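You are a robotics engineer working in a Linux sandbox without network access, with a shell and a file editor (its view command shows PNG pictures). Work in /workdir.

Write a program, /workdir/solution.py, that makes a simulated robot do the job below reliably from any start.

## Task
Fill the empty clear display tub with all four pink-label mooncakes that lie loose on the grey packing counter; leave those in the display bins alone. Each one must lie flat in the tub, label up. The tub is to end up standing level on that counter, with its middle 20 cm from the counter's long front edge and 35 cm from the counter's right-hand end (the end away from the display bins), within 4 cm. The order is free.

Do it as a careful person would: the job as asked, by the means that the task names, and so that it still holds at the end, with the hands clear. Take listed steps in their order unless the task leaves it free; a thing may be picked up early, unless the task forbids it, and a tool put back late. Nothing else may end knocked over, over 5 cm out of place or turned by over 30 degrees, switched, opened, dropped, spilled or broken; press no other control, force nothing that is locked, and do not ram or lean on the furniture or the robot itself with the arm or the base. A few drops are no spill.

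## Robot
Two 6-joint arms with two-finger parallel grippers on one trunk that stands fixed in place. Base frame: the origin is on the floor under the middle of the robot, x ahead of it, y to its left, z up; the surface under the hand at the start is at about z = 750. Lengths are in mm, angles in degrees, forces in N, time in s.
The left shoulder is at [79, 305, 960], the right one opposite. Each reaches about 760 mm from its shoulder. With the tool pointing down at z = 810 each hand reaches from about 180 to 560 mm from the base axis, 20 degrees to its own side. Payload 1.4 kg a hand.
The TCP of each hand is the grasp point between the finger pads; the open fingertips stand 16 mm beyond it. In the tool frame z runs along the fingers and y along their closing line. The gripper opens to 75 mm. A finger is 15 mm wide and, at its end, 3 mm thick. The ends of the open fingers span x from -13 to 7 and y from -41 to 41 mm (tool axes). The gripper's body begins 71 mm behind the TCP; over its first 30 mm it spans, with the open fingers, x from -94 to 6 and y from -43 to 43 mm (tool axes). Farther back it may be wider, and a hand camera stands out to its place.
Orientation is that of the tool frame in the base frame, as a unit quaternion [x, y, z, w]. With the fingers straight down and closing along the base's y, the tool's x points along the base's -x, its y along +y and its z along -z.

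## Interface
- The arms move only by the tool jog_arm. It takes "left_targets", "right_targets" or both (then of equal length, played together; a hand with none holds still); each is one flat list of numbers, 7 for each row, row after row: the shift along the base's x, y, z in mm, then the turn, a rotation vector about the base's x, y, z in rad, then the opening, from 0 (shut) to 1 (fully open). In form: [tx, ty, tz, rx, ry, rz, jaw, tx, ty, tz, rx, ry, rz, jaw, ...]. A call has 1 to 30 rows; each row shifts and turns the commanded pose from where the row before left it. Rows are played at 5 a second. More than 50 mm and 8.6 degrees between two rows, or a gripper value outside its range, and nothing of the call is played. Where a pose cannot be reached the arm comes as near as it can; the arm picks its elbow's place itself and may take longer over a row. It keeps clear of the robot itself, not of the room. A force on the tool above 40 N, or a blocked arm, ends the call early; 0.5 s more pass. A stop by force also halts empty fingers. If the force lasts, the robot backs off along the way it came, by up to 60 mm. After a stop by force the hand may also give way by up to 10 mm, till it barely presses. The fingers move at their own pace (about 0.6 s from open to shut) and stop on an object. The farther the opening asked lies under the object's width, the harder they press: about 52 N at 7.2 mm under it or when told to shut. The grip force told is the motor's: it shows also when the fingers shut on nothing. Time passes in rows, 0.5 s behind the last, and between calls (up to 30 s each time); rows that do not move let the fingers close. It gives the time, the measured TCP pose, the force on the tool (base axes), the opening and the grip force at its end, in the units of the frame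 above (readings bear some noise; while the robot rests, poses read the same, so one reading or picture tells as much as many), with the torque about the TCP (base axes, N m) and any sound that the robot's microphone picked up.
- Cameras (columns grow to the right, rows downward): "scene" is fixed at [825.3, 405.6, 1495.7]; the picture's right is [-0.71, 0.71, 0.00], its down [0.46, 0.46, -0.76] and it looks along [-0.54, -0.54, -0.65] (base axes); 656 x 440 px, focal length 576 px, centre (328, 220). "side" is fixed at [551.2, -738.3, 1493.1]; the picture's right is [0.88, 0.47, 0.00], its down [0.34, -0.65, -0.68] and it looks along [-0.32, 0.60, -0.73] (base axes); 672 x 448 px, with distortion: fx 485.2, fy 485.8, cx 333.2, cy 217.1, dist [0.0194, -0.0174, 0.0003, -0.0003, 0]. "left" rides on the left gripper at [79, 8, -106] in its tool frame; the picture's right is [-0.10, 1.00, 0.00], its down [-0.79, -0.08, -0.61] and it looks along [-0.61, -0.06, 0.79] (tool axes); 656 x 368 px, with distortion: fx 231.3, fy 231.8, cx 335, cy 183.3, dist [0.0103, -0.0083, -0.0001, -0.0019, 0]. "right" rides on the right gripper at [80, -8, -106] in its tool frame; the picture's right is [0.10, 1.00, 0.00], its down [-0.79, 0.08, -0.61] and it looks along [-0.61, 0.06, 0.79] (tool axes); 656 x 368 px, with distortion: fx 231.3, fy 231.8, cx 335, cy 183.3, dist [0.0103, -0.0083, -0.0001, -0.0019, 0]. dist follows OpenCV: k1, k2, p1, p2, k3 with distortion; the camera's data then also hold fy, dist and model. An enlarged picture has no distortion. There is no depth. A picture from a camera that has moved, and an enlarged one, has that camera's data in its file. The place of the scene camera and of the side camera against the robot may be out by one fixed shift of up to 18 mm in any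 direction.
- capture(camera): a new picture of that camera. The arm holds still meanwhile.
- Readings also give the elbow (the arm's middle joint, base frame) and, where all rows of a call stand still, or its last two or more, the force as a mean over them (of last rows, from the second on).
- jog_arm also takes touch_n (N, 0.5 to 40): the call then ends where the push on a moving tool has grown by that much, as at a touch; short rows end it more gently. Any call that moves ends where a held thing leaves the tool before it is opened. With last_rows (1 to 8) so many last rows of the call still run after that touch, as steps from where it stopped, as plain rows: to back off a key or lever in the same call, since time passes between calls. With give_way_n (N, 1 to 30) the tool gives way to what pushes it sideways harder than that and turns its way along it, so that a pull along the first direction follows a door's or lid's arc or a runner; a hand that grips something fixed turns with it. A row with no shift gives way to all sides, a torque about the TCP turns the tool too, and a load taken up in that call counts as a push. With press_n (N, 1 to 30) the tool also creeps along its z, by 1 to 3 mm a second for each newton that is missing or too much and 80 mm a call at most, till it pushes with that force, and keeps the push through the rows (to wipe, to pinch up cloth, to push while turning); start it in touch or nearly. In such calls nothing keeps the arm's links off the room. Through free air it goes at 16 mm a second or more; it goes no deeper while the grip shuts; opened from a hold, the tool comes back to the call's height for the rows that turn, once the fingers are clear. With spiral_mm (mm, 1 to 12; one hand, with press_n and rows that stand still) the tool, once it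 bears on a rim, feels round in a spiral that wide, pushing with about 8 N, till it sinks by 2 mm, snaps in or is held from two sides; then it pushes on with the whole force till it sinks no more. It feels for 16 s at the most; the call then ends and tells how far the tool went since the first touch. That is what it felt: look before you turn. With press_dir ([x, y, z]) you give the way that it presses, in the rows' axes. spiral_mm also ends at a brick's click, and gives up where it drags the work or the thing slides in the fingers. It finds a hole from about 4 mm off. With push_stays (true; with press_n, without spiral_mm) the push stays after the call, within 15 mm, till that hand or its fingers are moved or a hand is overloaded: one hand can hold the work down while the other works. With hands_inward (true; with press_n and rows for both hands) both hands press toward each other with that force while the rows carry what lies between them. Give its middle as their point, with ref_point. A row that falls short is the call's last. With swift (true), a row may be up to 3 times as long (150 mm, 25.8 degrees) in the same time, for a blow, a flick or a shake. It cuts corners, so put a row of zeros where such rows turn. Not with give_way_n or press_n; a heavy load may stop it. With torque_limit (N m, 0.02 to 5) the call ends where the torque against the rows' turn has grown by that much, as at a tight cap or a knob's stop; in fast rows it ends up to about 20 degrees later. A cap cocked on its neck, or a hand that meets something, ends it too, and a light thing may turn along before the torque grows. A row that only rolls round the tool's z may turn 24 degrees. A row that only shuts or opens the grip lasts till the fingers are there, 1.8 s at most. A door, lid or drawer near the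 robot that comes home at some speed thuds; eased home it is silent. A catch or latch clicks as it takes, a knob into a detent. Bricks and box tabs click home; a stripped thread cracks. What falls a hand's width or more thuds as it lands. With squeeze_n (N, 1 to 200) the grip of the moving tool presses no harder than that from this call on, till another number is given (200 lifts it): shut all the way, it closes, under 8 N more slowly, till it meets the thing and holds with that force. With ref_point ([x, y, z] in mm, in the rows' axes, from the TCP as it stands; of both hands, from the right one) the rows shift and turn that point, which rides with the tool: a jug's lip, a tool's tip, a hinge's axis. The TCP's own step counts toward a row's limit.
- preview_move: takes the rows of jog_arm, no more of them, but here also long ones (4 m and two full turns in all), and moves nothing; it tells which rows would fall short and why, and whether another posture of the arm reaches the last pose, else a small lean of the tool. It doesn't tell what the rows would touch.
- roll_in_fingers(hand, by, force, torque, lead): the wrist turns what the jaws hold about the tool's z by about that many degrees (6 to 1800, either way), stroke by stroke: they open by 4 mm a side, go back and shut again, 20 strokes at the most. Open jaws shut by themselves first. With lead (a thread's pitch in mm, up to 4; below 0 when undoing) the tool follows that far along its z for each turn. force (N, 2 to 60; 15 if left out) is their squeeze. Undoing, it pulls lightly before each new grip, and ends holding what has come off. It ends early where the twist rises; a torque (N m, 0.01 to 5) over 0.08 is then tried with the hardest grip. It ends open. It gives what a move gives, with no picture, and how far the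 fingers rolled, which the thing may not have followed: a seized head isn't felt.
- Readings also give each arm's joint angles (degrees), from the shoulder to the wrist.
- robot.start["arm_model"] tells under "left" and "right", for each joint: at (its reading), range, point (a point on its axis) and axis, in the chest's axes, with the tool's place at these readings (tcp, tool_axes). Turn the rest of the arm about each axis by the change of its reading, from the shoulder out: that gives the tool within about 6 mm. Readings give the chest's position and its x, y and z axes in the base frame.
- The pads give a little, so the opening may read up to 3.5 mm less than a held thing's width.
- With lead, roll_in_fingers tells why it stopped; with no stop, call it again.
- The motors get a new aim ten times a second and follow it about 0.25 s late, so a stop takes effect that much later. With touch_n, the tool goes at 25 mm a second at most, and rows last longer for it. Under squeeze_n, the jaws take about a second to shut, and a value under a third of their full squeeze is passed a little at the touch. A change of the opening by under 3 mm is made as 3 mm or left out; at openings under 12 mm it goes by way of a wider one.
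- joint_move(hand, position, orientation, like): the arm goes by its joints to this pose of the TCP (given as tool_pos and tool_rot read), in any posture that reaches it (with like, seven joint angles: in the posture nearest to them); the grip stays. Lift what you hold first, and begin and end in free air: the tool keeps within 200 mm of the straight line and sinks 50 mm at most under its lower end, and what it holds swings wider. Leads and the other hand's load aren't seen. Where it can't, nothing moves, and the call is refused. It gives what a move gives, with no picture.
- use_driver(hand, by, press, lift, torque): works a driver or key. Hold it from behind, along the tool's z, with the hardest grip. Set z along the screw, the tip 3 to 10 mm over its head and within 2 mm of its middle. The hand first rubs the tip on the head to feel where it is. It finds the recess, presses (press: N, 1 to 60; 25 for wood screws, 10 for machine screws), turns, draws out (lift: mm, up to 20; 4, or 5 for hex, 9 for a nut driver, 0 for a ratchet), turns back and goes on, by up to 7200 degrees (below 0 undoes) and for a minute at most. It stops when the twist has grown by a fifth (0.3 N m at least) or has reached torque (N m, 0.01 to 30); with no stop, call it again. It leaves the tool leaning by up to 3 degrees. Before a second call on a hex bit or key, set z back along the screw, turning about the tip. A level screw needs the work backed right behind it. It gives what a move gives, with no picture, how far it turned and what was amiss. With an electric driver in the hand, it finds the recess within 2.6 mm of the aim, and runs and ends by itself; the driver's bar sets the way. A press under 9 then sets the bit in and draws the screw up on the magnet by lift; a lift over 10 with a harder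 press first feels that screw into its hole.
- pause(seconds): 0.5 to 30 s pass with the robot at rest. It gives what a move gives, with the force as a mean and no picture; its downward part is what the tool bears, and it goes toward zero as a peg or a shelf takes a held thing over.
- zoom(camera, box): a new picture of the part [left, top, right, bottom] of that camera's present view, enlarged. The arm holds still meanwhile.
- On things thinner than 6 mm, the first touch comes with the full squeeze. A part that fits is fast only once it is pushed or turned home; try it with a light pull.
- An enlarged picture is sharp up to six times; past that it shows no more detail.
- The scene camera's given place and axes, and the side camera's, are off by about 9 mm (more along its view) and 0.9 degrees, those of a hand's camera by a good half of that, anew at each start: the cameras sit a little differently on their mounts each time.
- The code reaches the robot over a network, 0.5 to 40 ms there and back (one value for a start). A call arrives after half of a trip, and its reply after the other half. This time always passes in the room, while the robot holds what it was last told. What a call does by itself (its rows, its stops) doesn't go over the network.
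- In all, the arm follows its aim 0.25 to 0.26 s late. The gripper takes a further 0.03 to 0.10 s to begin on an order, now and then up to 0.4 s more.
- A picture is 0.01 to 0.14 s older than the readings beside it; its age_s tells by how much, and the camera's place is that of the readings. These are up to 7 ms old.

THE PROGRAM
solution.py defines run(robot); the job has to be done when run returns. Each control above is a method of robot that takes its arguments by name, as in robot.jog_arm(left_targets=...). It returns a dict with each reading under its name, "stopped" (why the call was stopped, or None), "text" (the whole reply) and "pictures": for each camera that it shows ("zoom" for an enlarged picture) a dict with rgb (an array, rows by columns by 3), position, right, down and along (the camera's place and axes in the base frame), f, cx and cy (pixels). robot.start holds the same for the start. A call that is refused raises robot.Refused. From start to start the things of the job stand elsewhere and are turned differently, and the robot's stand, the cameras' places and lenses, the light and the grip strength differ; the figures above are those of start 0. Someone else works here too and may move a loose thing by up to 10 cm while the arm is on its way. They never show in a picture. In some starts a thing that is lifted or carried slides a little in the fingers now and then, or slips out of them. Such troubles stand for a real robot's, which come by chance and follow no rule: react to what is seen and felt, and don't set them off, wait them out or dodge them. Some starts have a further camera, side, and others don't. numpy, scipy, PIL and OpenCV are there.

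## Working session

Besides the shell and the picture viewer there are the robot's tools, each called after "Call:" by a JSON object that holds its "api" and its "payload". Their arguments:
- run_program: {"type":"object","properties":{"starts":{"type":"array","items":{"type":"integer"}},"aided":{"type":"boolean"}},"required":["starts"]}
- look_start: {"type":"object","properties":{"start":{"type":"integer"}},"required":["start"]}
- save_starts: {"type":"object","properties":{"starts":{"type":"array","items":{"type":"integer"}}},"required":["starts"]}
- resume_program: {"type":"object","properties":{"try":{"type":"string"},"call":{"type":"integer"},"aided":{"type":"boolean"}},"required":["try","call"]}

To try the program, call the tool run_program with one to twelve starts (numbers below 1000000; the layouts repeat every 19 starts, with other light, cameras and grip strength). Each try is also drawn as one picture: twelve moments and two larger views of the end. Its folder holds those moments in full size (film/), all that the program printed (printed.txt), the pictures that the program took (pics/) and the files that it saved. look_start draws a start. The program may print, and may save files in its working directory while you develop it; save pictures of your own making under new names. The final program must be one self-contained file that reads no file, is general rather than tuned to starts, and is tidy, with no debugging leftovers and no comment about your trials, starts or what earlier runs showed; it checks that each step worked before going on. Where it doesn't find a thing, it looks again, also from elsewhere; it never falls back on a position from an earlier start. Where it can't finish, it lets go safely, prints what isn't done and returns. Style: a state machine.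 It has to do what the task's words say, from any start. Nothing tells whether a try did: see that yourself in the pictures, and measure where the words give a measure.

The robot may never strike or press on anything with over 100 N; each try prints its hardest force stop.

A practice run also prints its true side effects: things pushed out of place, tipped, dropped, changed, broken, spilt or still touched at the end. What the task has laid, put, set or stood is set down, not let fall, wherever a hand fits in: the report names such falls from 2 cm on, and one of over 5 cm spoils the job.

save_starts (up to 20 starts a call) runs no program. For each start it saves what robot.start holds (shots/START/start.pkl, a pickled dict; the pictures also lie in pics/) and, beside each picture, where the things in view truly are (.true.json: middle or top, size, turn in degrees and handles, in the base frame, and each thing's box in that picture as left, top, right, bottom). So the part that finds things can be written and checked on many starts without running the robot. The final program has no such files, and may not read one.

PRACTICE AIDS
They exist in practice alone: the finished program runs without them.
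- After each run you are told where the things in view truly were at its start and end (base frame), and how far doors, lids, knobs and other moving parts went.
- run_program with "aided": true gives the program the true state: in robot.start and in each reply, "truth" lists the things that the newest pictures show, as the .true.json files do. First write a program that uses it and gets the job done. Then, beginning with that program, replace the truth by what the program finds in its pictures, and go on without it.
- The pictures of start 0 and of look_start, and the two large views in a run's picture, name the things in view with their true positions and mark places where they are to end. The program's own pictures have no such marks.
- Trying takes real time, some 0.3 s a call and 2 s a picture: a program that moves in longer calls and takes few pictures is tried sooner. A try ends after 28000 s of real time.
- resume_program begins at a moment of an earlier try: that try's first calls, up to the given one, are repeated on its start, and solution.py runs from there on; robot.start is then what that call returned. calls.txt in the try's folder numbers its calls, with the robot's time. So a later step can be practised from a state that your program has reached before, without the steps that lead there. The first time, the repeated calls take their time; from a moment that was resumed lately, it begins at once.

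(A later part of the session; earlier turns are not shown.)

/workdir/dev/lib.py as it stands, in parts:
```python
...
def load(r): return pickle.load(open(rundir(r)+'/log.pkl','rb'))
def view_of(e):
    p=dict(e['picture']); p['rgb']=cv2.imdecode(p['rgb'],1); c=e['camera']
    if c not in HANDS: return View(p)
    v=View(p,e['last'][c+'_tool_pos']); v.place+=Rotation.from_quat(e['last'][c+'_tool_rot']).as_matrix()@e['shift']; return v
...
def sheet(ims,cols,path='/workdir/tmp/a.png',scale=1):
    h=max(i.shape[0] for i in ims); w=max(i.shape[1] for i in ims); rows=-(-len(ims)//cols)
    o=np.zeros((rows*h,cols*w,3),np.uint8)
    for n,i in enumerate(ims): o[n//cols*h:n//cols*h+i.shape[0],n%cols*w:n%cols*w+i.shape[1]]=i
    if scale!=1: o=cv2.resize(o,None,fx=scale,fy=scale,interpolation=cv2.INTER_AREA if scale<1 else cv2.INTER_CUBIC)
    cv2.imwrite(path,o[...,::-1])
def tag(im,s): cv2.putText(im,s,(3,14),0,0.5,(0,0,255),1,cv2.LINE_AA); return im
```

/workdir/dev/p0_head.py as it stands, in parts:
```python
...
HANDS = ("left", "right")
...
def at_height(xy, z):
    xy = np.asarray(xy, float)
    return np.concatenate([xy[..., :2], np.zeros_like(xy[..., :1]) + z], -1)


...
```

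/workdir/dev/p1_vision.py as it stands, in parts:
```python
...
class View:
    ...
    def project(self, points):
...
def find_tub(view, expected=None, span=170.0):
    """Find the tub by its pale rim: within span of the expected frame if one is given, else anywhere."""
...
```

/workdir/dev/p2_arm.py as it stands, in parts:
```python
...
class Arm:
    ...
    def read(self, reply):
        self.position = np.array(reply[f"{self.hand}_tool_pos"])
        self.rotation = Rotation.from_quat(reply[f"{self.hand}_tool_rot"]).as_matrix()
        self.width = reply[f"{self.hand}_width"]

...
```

Call:
{"api": "run_program", "payload": {"starts": [2,5,9,11,12,13], "aided": true}}

```text
start 2: the program ran to its end; ended at 261 s after 195 calls; force stops 0; side effects: none; picture: runs/013_start2/film.png
truly, at the start (base frame, mm): mooncake middle [363.0, 265.0, 762.0], turned -104.0 degrees; clear display tub top [371.0, -94.0, 754.0], turned -88.0 degrees; mooncake middle [475.0, 192.0, 762.0], turned 15.0 degrees; mooncake middle [407.0, -417.0, 762.0], turned -177.0 degrees; mooncake middle [736.0, 137.0, 762.0], turned -45.0 degrees; clear display tub middle [371.0, -94.0, 787.0], turned -88.0 degrees; packing counter top [630.0, 185.0, 750.0], turned -90.0 degrees; shop scale tare button middle [577.0, 515.0, 814.0], slid to -0.0 (shut 0.0, open 2.0)
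truly, at the end (base frame, mm): mooncake middle [386.0, -189.0, 766.0]; clear display tub top [434.0, -250.0, 754.0], turned -88.0 degrees; mooncake middle [479.0, -186.0, 766.0]; mooncake middle [390.0, -310.0, 766.0]; mooncake middle [478.0, -314.0, 768.0]; clear display tub middle [434.0, -250.0, 787.0], turned -88.0 degrees; packing counter top [630.0, 185.0, 750.0], turned -90.0 degrees; shop scale tare button middle [577.0, 515.0, 814.0], slid to -0.0 (shut 0.0, open 2.0)
truly, parts that move: shop scale tare button slides from 0 (shut) to 2 (open) mm: -0 at the start, -0 to -0 on the way, -0 at the end; right counter cupboard door turns from 0 (shut) to 108 (open) degrees: 0 at the start, 0 to 0 on the way, 0 at the end; left counter cupboard door turns from 0 (shut) to 108 (open) degrees: 0 at the start, 0 to 0 on the way, 0 at the end; green print button slides from 0 (shut) to 3 (open) mm: -0 at the start, -0 to -0 on the way, -0 at the end; printer power switch turns from -10 (shut) to 10 (open) degrees: 10 at the start, 10 to 10 on the way, 10 at the end; printer cover turns from 0 (shut) to 105 (open) degrees: -0 at the start, -0 to -0 on the way, -0 at the end
Done: the four cakes lie in the tub, and it stands at its place.

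start 5: the program ran to its end; ended at 424 s after 297 calls; force stops 0; side effects: none; picture: runs/013_start5/film.png
truly, at the start (base frame, mm): mooncake middle [266.0, 151.0, 762.0], turned 177.0 degrees; clear display tub top [410.0, -129.0, 754.0], turned 11.0 degrees; mooncake middle [466.0, 224.0, 762.0], turned 57.0 degrees; mooncake middle [329.0, -364.0, 762.0], turned 170.0 degrees; mooncake middle [579.0, 237.0, 762.0], turned 109.0 degrees; clear display tub middle [410.0, -129.0, 787.0], turned 11.0 degrees; packing counter top [630.0, 135.0, 750.0], turned -90.0 degrees
truly, at the end (base frame, mm): mooncake middle [369.0, -257.0, 767.0]; clear display tub top [434.0, -297.0, 754.0], turned 9.0 degrees; mooncake middle [526.0, -325.0, 766.0]; mooncake middle [381.0, -352.0, 766.0]; mooncake middle [488.0, -241.0, 766.0]; clear display tub middle [434.0, -297.0, 787.0], turned 9.0 degrees; packing counter top [630.0, 135.0, 750.0], turned -90.0 degrees; shop scale tare button middle [577.0, 465.0, 814.0], slid to -0.0 (shut 0.0, open 2.0)
truly, parts that move: shop scale tare button slides from 0 (shut) to 2 (open) mm: -0 at the start, -0 to -0 on the way, -0 at the end; printer power switch turns from -10 (shut) to 10 (open) degrees: 10 at the start, 10 to 10 on the way, 10 at the end; green print button slides from 0 (shut) to 3 (open) mm: -0 at the start, -0 to -0 on the way, -0 at the end; left counter cupboard door turns from 0 (shut) to 108 (open) degrees: 0 at the start, 0 to 0 on the way, 0 at the end; second counter drawer slides from 0 (shut) to 475 (open) mm: 0 at the start, 0 to 0 on the way, 0 at the end; printer cover turns from 0 (shut) to 105 (open) degrees: -0 at the start, -0 to -0 on the way, -0 at the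 end
aim: the tub does not show where it was
aim: the tub does not show where it was
reach: the cake does not show before the fingers
Done: the four cakes lie in the tub, and it stands at its place.

start 9: the program ran to its end; ended at 304 s after 221 calls; force stops 0; side effects: none; picture: runs/013_start9/film.png
truly, at the start (base frame, mm): mooncake middle [299.0, 170.0, 762.0], turned 134.0 degrees; clear display tub top [354.0, -154.0, 754.0], turned 87.0 degrees; mooncake middle [462.0, 208.0, 762.0], turned 159.0 degrees; mooncake middle [324.0, -546.0, 762.0], turned -76.0 degrees; mooncake middle [700.0, 66.0, 762.0], turned 25.0 degrees; clear display tub middle [354.0, -154.0, 787.0], turned 87.0 degrees; packing counter top [630.0, 185.0, 750.0], turned -90.0 degrees
truly, at the end (base frame, mm): mooncake middle [481.0, -189.0, 766.0]; clear display tub top [431.0, -246.0, 754.0], turned 89.0 degrees; mooncake middle [382.0, -179.0, 766.0]; mooncake middle [385.0, -304.0, 766.0]; mooncake middle [464.0, -305.0, 770.0]; clear display tub middle [431.0, -246.0, 787.0], turned 89.0 degrees; packing counter top [630.0, 185.0, 750.0], turned -90.0 degrees; shop scale tare button middle [577.0, 515.0, 814.0], slid to -0.0 (shut 0.0, open 2.0)
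truly, parts that move: shop scale tare button slides from 0 (shut) to 2 (open) mm: -0 at the start, -0 to -0 on the way, -0 at the end; green print button slides from 0 (shut) to 3 (open) mm: -0 at the start, -0 to -0 on the way, -0 at the end; printer power switch turns from -10 (shut) to 10 (open) degrees: 10 at the start, 10 to 10 on the way, 10 at the end; left counter cupboard door turns from 0 (shut) to 108 (open) degrees: 0 at the start, 0 to 0 on the way, 0 at the end; right counter cupboard door turns from 0 (shut) to 108 (open) degrees: 0 at the start, 0 to 0 on the way, 0 at the end; printer cover turns from 0 (shut) to 105 (open) degrees: -0 at the start, -0 to -0 on the way, -0 at the end
Done: the four cakes lie in the tub, and it stands at its place.

start 11: the program ran to its end; ended at 307 s after 220 calls; force stops 0; side effects: none; picture: runs/013_start11/film.png
truly, at the start (base frame, mm): mooncake middle [366.0, 421.0, 762.0], turned 73.0 degrees; clear display tub top [440.0, 65.0, 754.0], turned -90.0 degrees; mooncake middle [462.0, 293.0, 762.0], turned -18.0 degrees; mooncake middle [427.0, -184.0, 762.0], turned 131.0 degrees; mooncake middle [636.0, 230.0, 762.0], turned -1.0 degrees; clear display tub middle [440.0, 65.0, 787.0], turned -90.0 degrees; packing counter top [630.0, 135.0, 750.0], turned -90.0 degrees; shop scale tare button middle [576.0, 465.0, 814.0], slid to -0.0 (shut 0.0, open 2.0)
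truly, at the end (base frame, mm): mooncake middle [390.0, -230.0, 766.0]; clear display tub top [434.0, -295.0, 754.0], turned -91.0 degrees; mooncake middle [496.0, -359.0, 766.0]; mooncake middle [389.0, -352.0, 766.0]; mooncake middle [505.0, -224.0, 766.0]; clear display tub middle [434.0, -295.0, 787.0], turned -91.0 degrees; packing counter top [630.0, 135.0, 750.0], turned -90.0 degrees; shop scale tare button middle [576.0, 465.0, 814.0], slid to -0.0 (shut 0.0, open 2.0)
truly, parts that move: shop scale tare button slides from 0 (shut) to 2 (open) mm: -0 at the start, -0 to -0 on the way, -0 at the end; second counter drawer slides from 0 (shut) to 475 (open) mm: 0 at the start, 0 to 0 on the way, 0 at the end; third counter drawer slides from 0 (shut) to 475 (open) mm: 0 at the start, 0 to 0 on the way, 0 at the end; green print button slides from 0 (shut) to 3 (open) mm: -0 at the start, -0 to -0 on the way, -0 at the end; left counter cupboard door turns from 0 (shut) to 108 (open) degrees: 0 at the start, 0 to 0 on the way, 0 at the end; printer power switch turns from -10 (shut) to 10 (open) degrees: 10 at the start, 10 to 10 on the way, 10 at the end; printer cover turns from 0 (shut) to 105 (open) degrees: -0 at the start, -0 to -0 on the way, -0 at the end
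Done: the four cakes lie in the tub, and it stands at its place.

start 12: the program ran to its end; ended at 262 s after 195 calls; force stops 0; side effects: none; picture: runs/013_start12/film.png
truly, at the start (base frame, mm): mooncake middle [313.0, 162.0, 762.0], turned 58.0 degrees; clear display tub top [376.0, -188.0, 754.0], turned -88.0 degrees; mooncake middle [483.0, 34.0, 762.0], turned -88.0 degrees; mooncake middle [421.0, -409.0, 762.0], turned 0.0 degrees; mooncake middle [636.0, 181.0, 762.0], turned 161.0 degrees; clear display tub middle [376.0, -188.0, 787.0], turned -88.0 degrees; packing counter top [630.0, 135.0, 750.0], turned -90.0 degrees
truly, at the end (base frame, mm): mooncake middle [488.0, -365.0, 766.0]; clear display tub top [433.0, -306.0, 754.0], turned -88.0 degrees; mooncake middle [388.0, -243.0, 766.0]; mooncake middle [362.0, -379.0, 766.0]; mooncake middle [477.0, -240.0, 766.0]; clear display tub middle [433.0, -306.0, 787.0], turned -88.0 degrees; packing counter top [630.0, 135.0, 750.0], turned -90.0 degrees
truly, parts that move: shop scale tare button slides from 0 (shut) to 2 (open) mm: -0 at the start, -0 to -0 on the way, -0 at the end; left counter cupboard door turns from 0 (shut) to 108 (open) degrees: 0 at the start, 0 to 0 on the way, 0 at the end; right counter cupboard door turns from 0 (shut) to 108 (open) degrees: 0 at the start, 0 to 0 on the way, 0 at the end; green print button slides from 0 (shut) to 3 (open) mm: -0 at the start, -0 to -0 on the way, -0 at the end; printer power switch turns from -10 (shut) to 10 (open) degrees: 10 at the start, 10 to 10 on the way, 10 at the end; printer cover turns from 0 (shut) to 105 (open) degrees: -0 at the start, -0 to -0 on the way, -0 at the end
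Done: the four cakes lie in the tub, and it stands at its place.

start 13: the program ran to its end; ended at 264 s after 198 calls; force stops 0; side effects: none; picture: runs/013_start13/film.png
truly, at the start (base frame, mm): mooncake middle [286.0, 248.0, 762.0], turned 173.0 degrees; clear display tub top [405.0, -57.0, 754.0], turned -78.0 degrees; mooncake middle [504.0, 230.0, 762.0], turned 25.0 degrees; mooncake middle [274.0, -430.0, 762.0], turned 166.0 degrees; mooncake middle [637.0, 264.0, 762.0], turned -31.0 degrees; clear display tub middle [405.0, -57.0, 787.0], turned -78.0 degrees; packing counter top [630.0, 185.0, 750.0], turned -90.0 degrees
truly, at the end (base frame, mm): mooncake middle [385.0, -196.0, 766.0]; clear display tub top [438.0, -243.0, 754.0], turned -79.0 degrees; mooncake middle [478.0, -174.0, 766.0]; mooncake middle [394.0, -312.0, 766.0]; mooncake middle [478.0, -292.0, 766.0]; clear display tub middle [438.0, -243.0, 787.0], turned -79.0 degrees; packing counter top [630.0, 185.0, 750.0], turned -90.0 degrees
truly, parts that move: shop scale tare button slides from 0 (shut) to 2 (open) mm: -0 at the start, -0 to -0 on the way, -0 at the end; left counter cupboard door turns from 0 (shut) to 108 (open) degrees: 0 at the start, 0 to 0 on the way, 0 at the end; green print button slides from 0 (shut) to 3 (open) mm: -0 at the start, -0 to -0 on the way, -0 at the end; printer power switch turns from -10 (shut) to 10 (open) degrees: 10 at the start, 10 to 10 on the way, 10 at the end; printer cover turns from 0 (shut) to 105 (open) degrees: -0 at the start, -0 to -0 on the way, -0 at the end; right counter cupboard door turns from 0 (shut) to 108 (open) degrees: 0 at the start, 0 to 0 on the way, 0 at the end
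Done: the four cakes lie in the tub, and it stands at its place.
```

```bash
cd /workdir && for s in 2 9; do echo "== $s"; grep -v "^      \[" runs/013_start$s/dbg.txt | cut -c1-150 | tail -32; done; grep -B8 "does not show" runs/013_start5/dbg.txt | grep -v "^      \[" | cut -c1-150
cat > dev/v_end.py <<'E'
exec(open('/workdir/dev/lib.py').read())
ims=[]
for r in sys.argv[1:]:
    L=[e for e in load(r) if e['kind']=='cap' and e['camera'] in HANDS and e['state'] in('survey','measure')]
    for e in L[-2:]:
        v=view_of(e); c=v.project(at_height(e['tub'][0] if e['state']=='measure' else find_tub(v).tub.xy,770)).astype(int)
        x=int(np.clip(c[0]-140,0,656-280)); y=int(np.clip(c[1]-100,0,368-200))
        ims.append(tag(cv2.resize(v.rgb[y:y+200,x:x+280],None,fx=2.4,fy=2.4,interpolation=cv2.INTER_CUBIC),f"{r} {e['n']}"))
sheet(ims,2)
E
python3 dev/v_end.py 13:2 13:9
```

```text
== 2
[83 99s] set_down z 774.6 off [0.4 0.4 1.6]
[90 110s] survey tub [372.9 -91.5] 92.1 true [371. -94. 787.] counter [ 235.2 -598.6] -0.1
[91 114s] choose left [365.9 271. ] -> [322.7 -31.3]
[93 116s] inspect [356.7 266.6] y-101 b749.7 l1.06 m0.3 err[-6.3  1.6] pick 79/5 clutter 0 nearest 224
      follow [ 1.9 -1.5 -1.3] [363.2 265.5] y-102 b750.1 l1.13 m0.3 err[0.2 0.5] t5
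[99 126s] reach [363.2 265.5] y-102 b750.1 l1.13 m0.3 err[0.2 0.5] pick 78/5
      follow [ 0.6 -0.3 -2.5] [363.5 265.2] y-102 b749.9 l1.13 m0.3 err[0.5 0.2] t5
      follow [-0.  -0.1 -0.2] [363.8 265.2] y-102 b749.8 l1.13 m0.3 err[0.8 0.2] t5
[106 132s] grip off [-2.3  0.2 -1.8] z 767.0 w 55.1
[110 143s] carry slot [322.7 -31.3] -30/5 w 55.1 tub [372.9 -91.5] 92.1
[114 145s] aim slot [322.3 -32.4] -30/5 w 55.1 tub [374.4 -91. ] 93.9
[127 158s] set_down z 772.7 off [-0.6  0.9 -0.3]
[134 169s] survey tub [372.2 -92.6] 92.2 true [370. -94. 787.] counter [ 235.2 -598.6] -0.1
[135 174s] choose left [741.3 141.5] -> [ 422.6 -152.7]
[137 178s] inspect [728.3 137.9] y-40 b749.0 l0.90 m0.9 err[-7.7  0.9] pick -34/55 clutter 377 nearest 81
      follow [3.3 2.6 1.3] [739.7 131.9] y-39 b746.8 l0.94 m0.8 err[ 3.7 -5.1] t55
[143 184s] reach [739.7 131.9] y-39 b746.8 l0.94 m0.8 err[ 3.7 -5.1] pick -33/55
      follow [ 0.5 -1.  -1. ] [738.8 131.8] y-39 b747.9 l0.94 m0.6 err[ 2.8 -5.2] t55
[148 190s] grip off [1.5 1.1 0.7] z 770.6 w 55.4
[151 198s] carry slot [ 422.6 -152.7] -36/40 w 55.1 tub [372.2 -92.6] 92.2
[155 200s] aim slot [ 419.1 -162. ] -36/40 w 55.1 tub [ 364.6 -105.5] 96.2
[165 211s] set_down z 779.4 off [ 1.7 -0.6  6.4]
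[172 223s] survey tub [372.5 -91.7] 92.3 true [370. -94. 787.] counter [ 235.2 -598.6] -0.1
[172 223s] choose 
[172 223s] measure shift [  63.3 -157.2] tub [372.5 -91.7] 92.3 true [370. -94. 787.] counter [ 235.2 -598.6] -0.1 w 75.1
[181 239s] take_tub shift [  63.3 -157.2] tub [366.9 -93.8] 94.0 true [370. -94. 787.] counter [ 235.2 -598.6] -0.1 w 4.1
[186 250s] slide_tub shift [  63.3 -157.2] tub [366.9 -93.8] 94.0 true [370. -94. 787.] counter [ 235.2 -598.6] -0.1 w 74.8
[192 257s] survey tub [ 437.1 -249.5] 91.8 true [ 434. -250.  787.] counter [ 235.2 -598.6] -0.1
[192 257s] choose 
[194 258s] measure shift [-1.6 -0.6] tub [ 434.1 -244.1] 93.7 true [ 434. -250.  787.] counter [ 243.2 -600.5] 1.8 w 74.8
Done: the four cakes lie in the tub, and it stands at its place.
[195 261s] finish 
== 9
      follow [ 0.8  3.  -1.6] [ 322.9 -537. ] y-72 b750.9 l1.06 m0.5 err[-1.1  9. ] t0
[108 139s] grip off [-2.1 -0.   0.3] z 770.2 w 55.1
[111 149s] carry slot [ 311.4 -220.3] 30/0 w 55.1 tub [ 363.9 -162. ] 85.7
[115 151s] aim slot [ 309.1 -217.7] 30/0 w 55.1 tub [ 358.1 -156.5] 89.0
[127 164s] set_down z 772.1 off [ 0.1 -1.1 -0.9]
[134 173s] survey tub [ 364.  -161.9] 85.7 true [ 359. -158.  787.] counter [ 239.  -589.4] -0.2
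[135 177s] choose left [708.8  59.1] -> [ 407.3 -227.3]
[137 182s] inspect [677.5  72.4] y25 b748.3 l0.79 m1.1 err[-22.5   6.4] pick 13/50 clutter 294 nearest 93
      follow [6.6 1.7 1.5] [708.   65.2] y25 b737.0 l0.92 m1.5 err[ 8.  -0.8] t50
[143 191s] reach [708.   65.2] y25 b737.0 l0.92 m1.5 err[ 8.  -0.8] pick -23/50
      follow [  4.6   2.1 -10.7] [713.   67.2] y25 b741.8 l0.92 m1.0 err[3.  4.2] t50
      follow [ 7.6 -0.1 -7.6] [723.7  62.3] y25 b741.0 l0.92 m0.6 err[4.7 1.3] t54
      follow [10.4  0.8 -6.8] [736.3  58.5] y25 b738.1 l0.92 m1.1 err[8.3 0.5] t55
[153 199s] grip off [-4.9  1.9  7.8] z 767.9 w 64.5
[157 208s] carry slot [ 407.3 -227.3] -42/45 w 50.2 tub [ 364.  -161.9] 85.7
[161 210s] aim slot [ 389.1 -209.9] -42/45 w 50.2 tub [ 340.8 -148.1] 90.3
[171 221s] set_down z 784.4 off [ 2.7 -2.6 10.4]
[178 234s] survey tub [ 364.2 -162.1] 85.7 true [ 359. -158.  787.] counter [ 239.  -589.4] -0.2
[178 234s] choose 
[178 234s] measure shift [ 76.4 -78.2] tub [ 364.2 -162.1] 85.7 true [ 359. -158.  787.] counter [ 239.  -589.4] -0.2 w 75.1
[187 250s] take_tub shift [ 76.4 -78.2] tub [ 351.2 -156.6] 88.2 true [ 359. -158.  787.] counter [ 239.  -589.4] -0.2 w 4.3
[191 260s] slide_tub shift [ 76.4 -78.2] tub [ 351.2 -156.6] 88.2 true [ 359. -158.  787.] counter [ 239.  -589.4] -0.2 w 74.8
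[197 267s] survey tub [ 431.4 -235.4] 87.6 true [ 428. -233.  787.] counter [ 239.  -589.4] -0.2
[197 267s] choose 
[199 269s] measure shift [  5.6 -18.3] tub [ 425.8 -226.3] 90.5 true [ 428. -233.  787.] counter [ 246.8 -603. ] 2.5 w 74.8
[208 285s] take_tub shift [  5.6 -18.3] tub [ 419.9 -230.2] 90.0 true [ 428. -233.  787.] counter [ 246.8 -603. ] 2.5 w 4.1
[212 292s] slide_tub shift [  5.6 -18.3] tub [ 419.9 -230.2] 90.0 true [ 428. -233.  787.] counter [ 246.8 -603. ] 2.5 w 75.1
[218 299s] survey tub [ 434.6 -247.7] 88.4 true [ 431. -246.  787.] counter [ 246.8 -603. ] 2.5
[218 299s] choose 
[220 301s] measure shift [ 2.  -6.4] tub [ 428.8 -238.8] 91.2 true [ 431. -246.  787.] counter [ 246.2 -603.6] 2.5 w 75.1
Done: the four cakes lie in the tub, and it stands at its place.
[221 304s] finish 
[10 13s] choose left [473.  221.8] -> [ 482.6 -167.8]
[12 18s] inspect [479.4 212.3] y60 b750.4 l1.16 m0.4 err[ 13.4 -11.7] pick 60/40 clutter 0 nearest 162
      follow [ 5.3 11.5 -0.3] [467.3 219.8] y65 b747.6 l1.04 m1.4 err[ 1.3 -4.2] t40
      follow [-0.1  1.5  0.3] [467.3 219.8] y65 b748.6 l1.04 m1.5 err[ 1.3 -4.2] t40
[21 29s] reach [467.3 219.8] y65 b748.6 l1.04 m1.5 err[ 1.3 -4.2] pick 65/40
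      follow [3.1 2.  0.1] [466.3 221.9] y65 b750.6 l1.04 m1.2 err[ 0.3 -2.1] t40
[26 36s] grip off [ 0.9 -3.6 -1.5] z 768.1 w 55.2
[29 45s] carry slot [ 482.6 -167.8] -36/45 w 55.2 tub [ 412.9 -131.9] 10.5
aim: the tub does not show where it was
--
[53 84s] choose left [474.3 227.3] -> [ 483.1 -167.8]
[55 87s] inspect [479.3 217.8] y62 b750.6 l1.25 m0.5 err[ 13.3 -11.2] pick 62/40 clutter 0 nearest 157
      follow [ 7.  10.2 -3.4] [467.3 225.4] y68 b747.2 l1.05 m1.5 err[ 1.3 -3.6] t40
      follow [ 1.3 -1.3  3.3] [467.5 226.7] y68 b748.5 l1.05 m1.5 err[ 1.5 -2.3] t40
[65 99s] reach [467.5 226.7] y68 b748.5 l1.05 m1.5 err[ 1.5 -2.3] pick 68/40
      follow [ 3.8  2.2 -0.7] [466.6 227.5] y68 b750.5 l1.05 m1.5 err[ 0.6 -1.5] t40
[70 105s] grip off [-1.1 -2.5 -1.4] z 768.1 w 55.2
[73 115s] carry slot [ 483.1 -167.8] -36/45 w 55.2 tub [ 413.4 -131.9] 10.4
aim: the tub does not show where it was
--
[129 196s] set_down z 787.7 off [ 3.5 -0.6 13.7]
[136 208s] survey tub [ 412.5 -135.3] 9.8 true [ 409. -132.  787.] counter [ 233.1 -645.7] -0.5
[137 212s] choose left [586.4 234. ] -> [465.4 -77.5]
[139 215s] inspect [595.8 228.1] y108 b750.6 l1.27 m0.5 err[16.8 -8.9] pick 18/25 clutter 67 nearest 132
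reach: the cake does not show before the fingers
```

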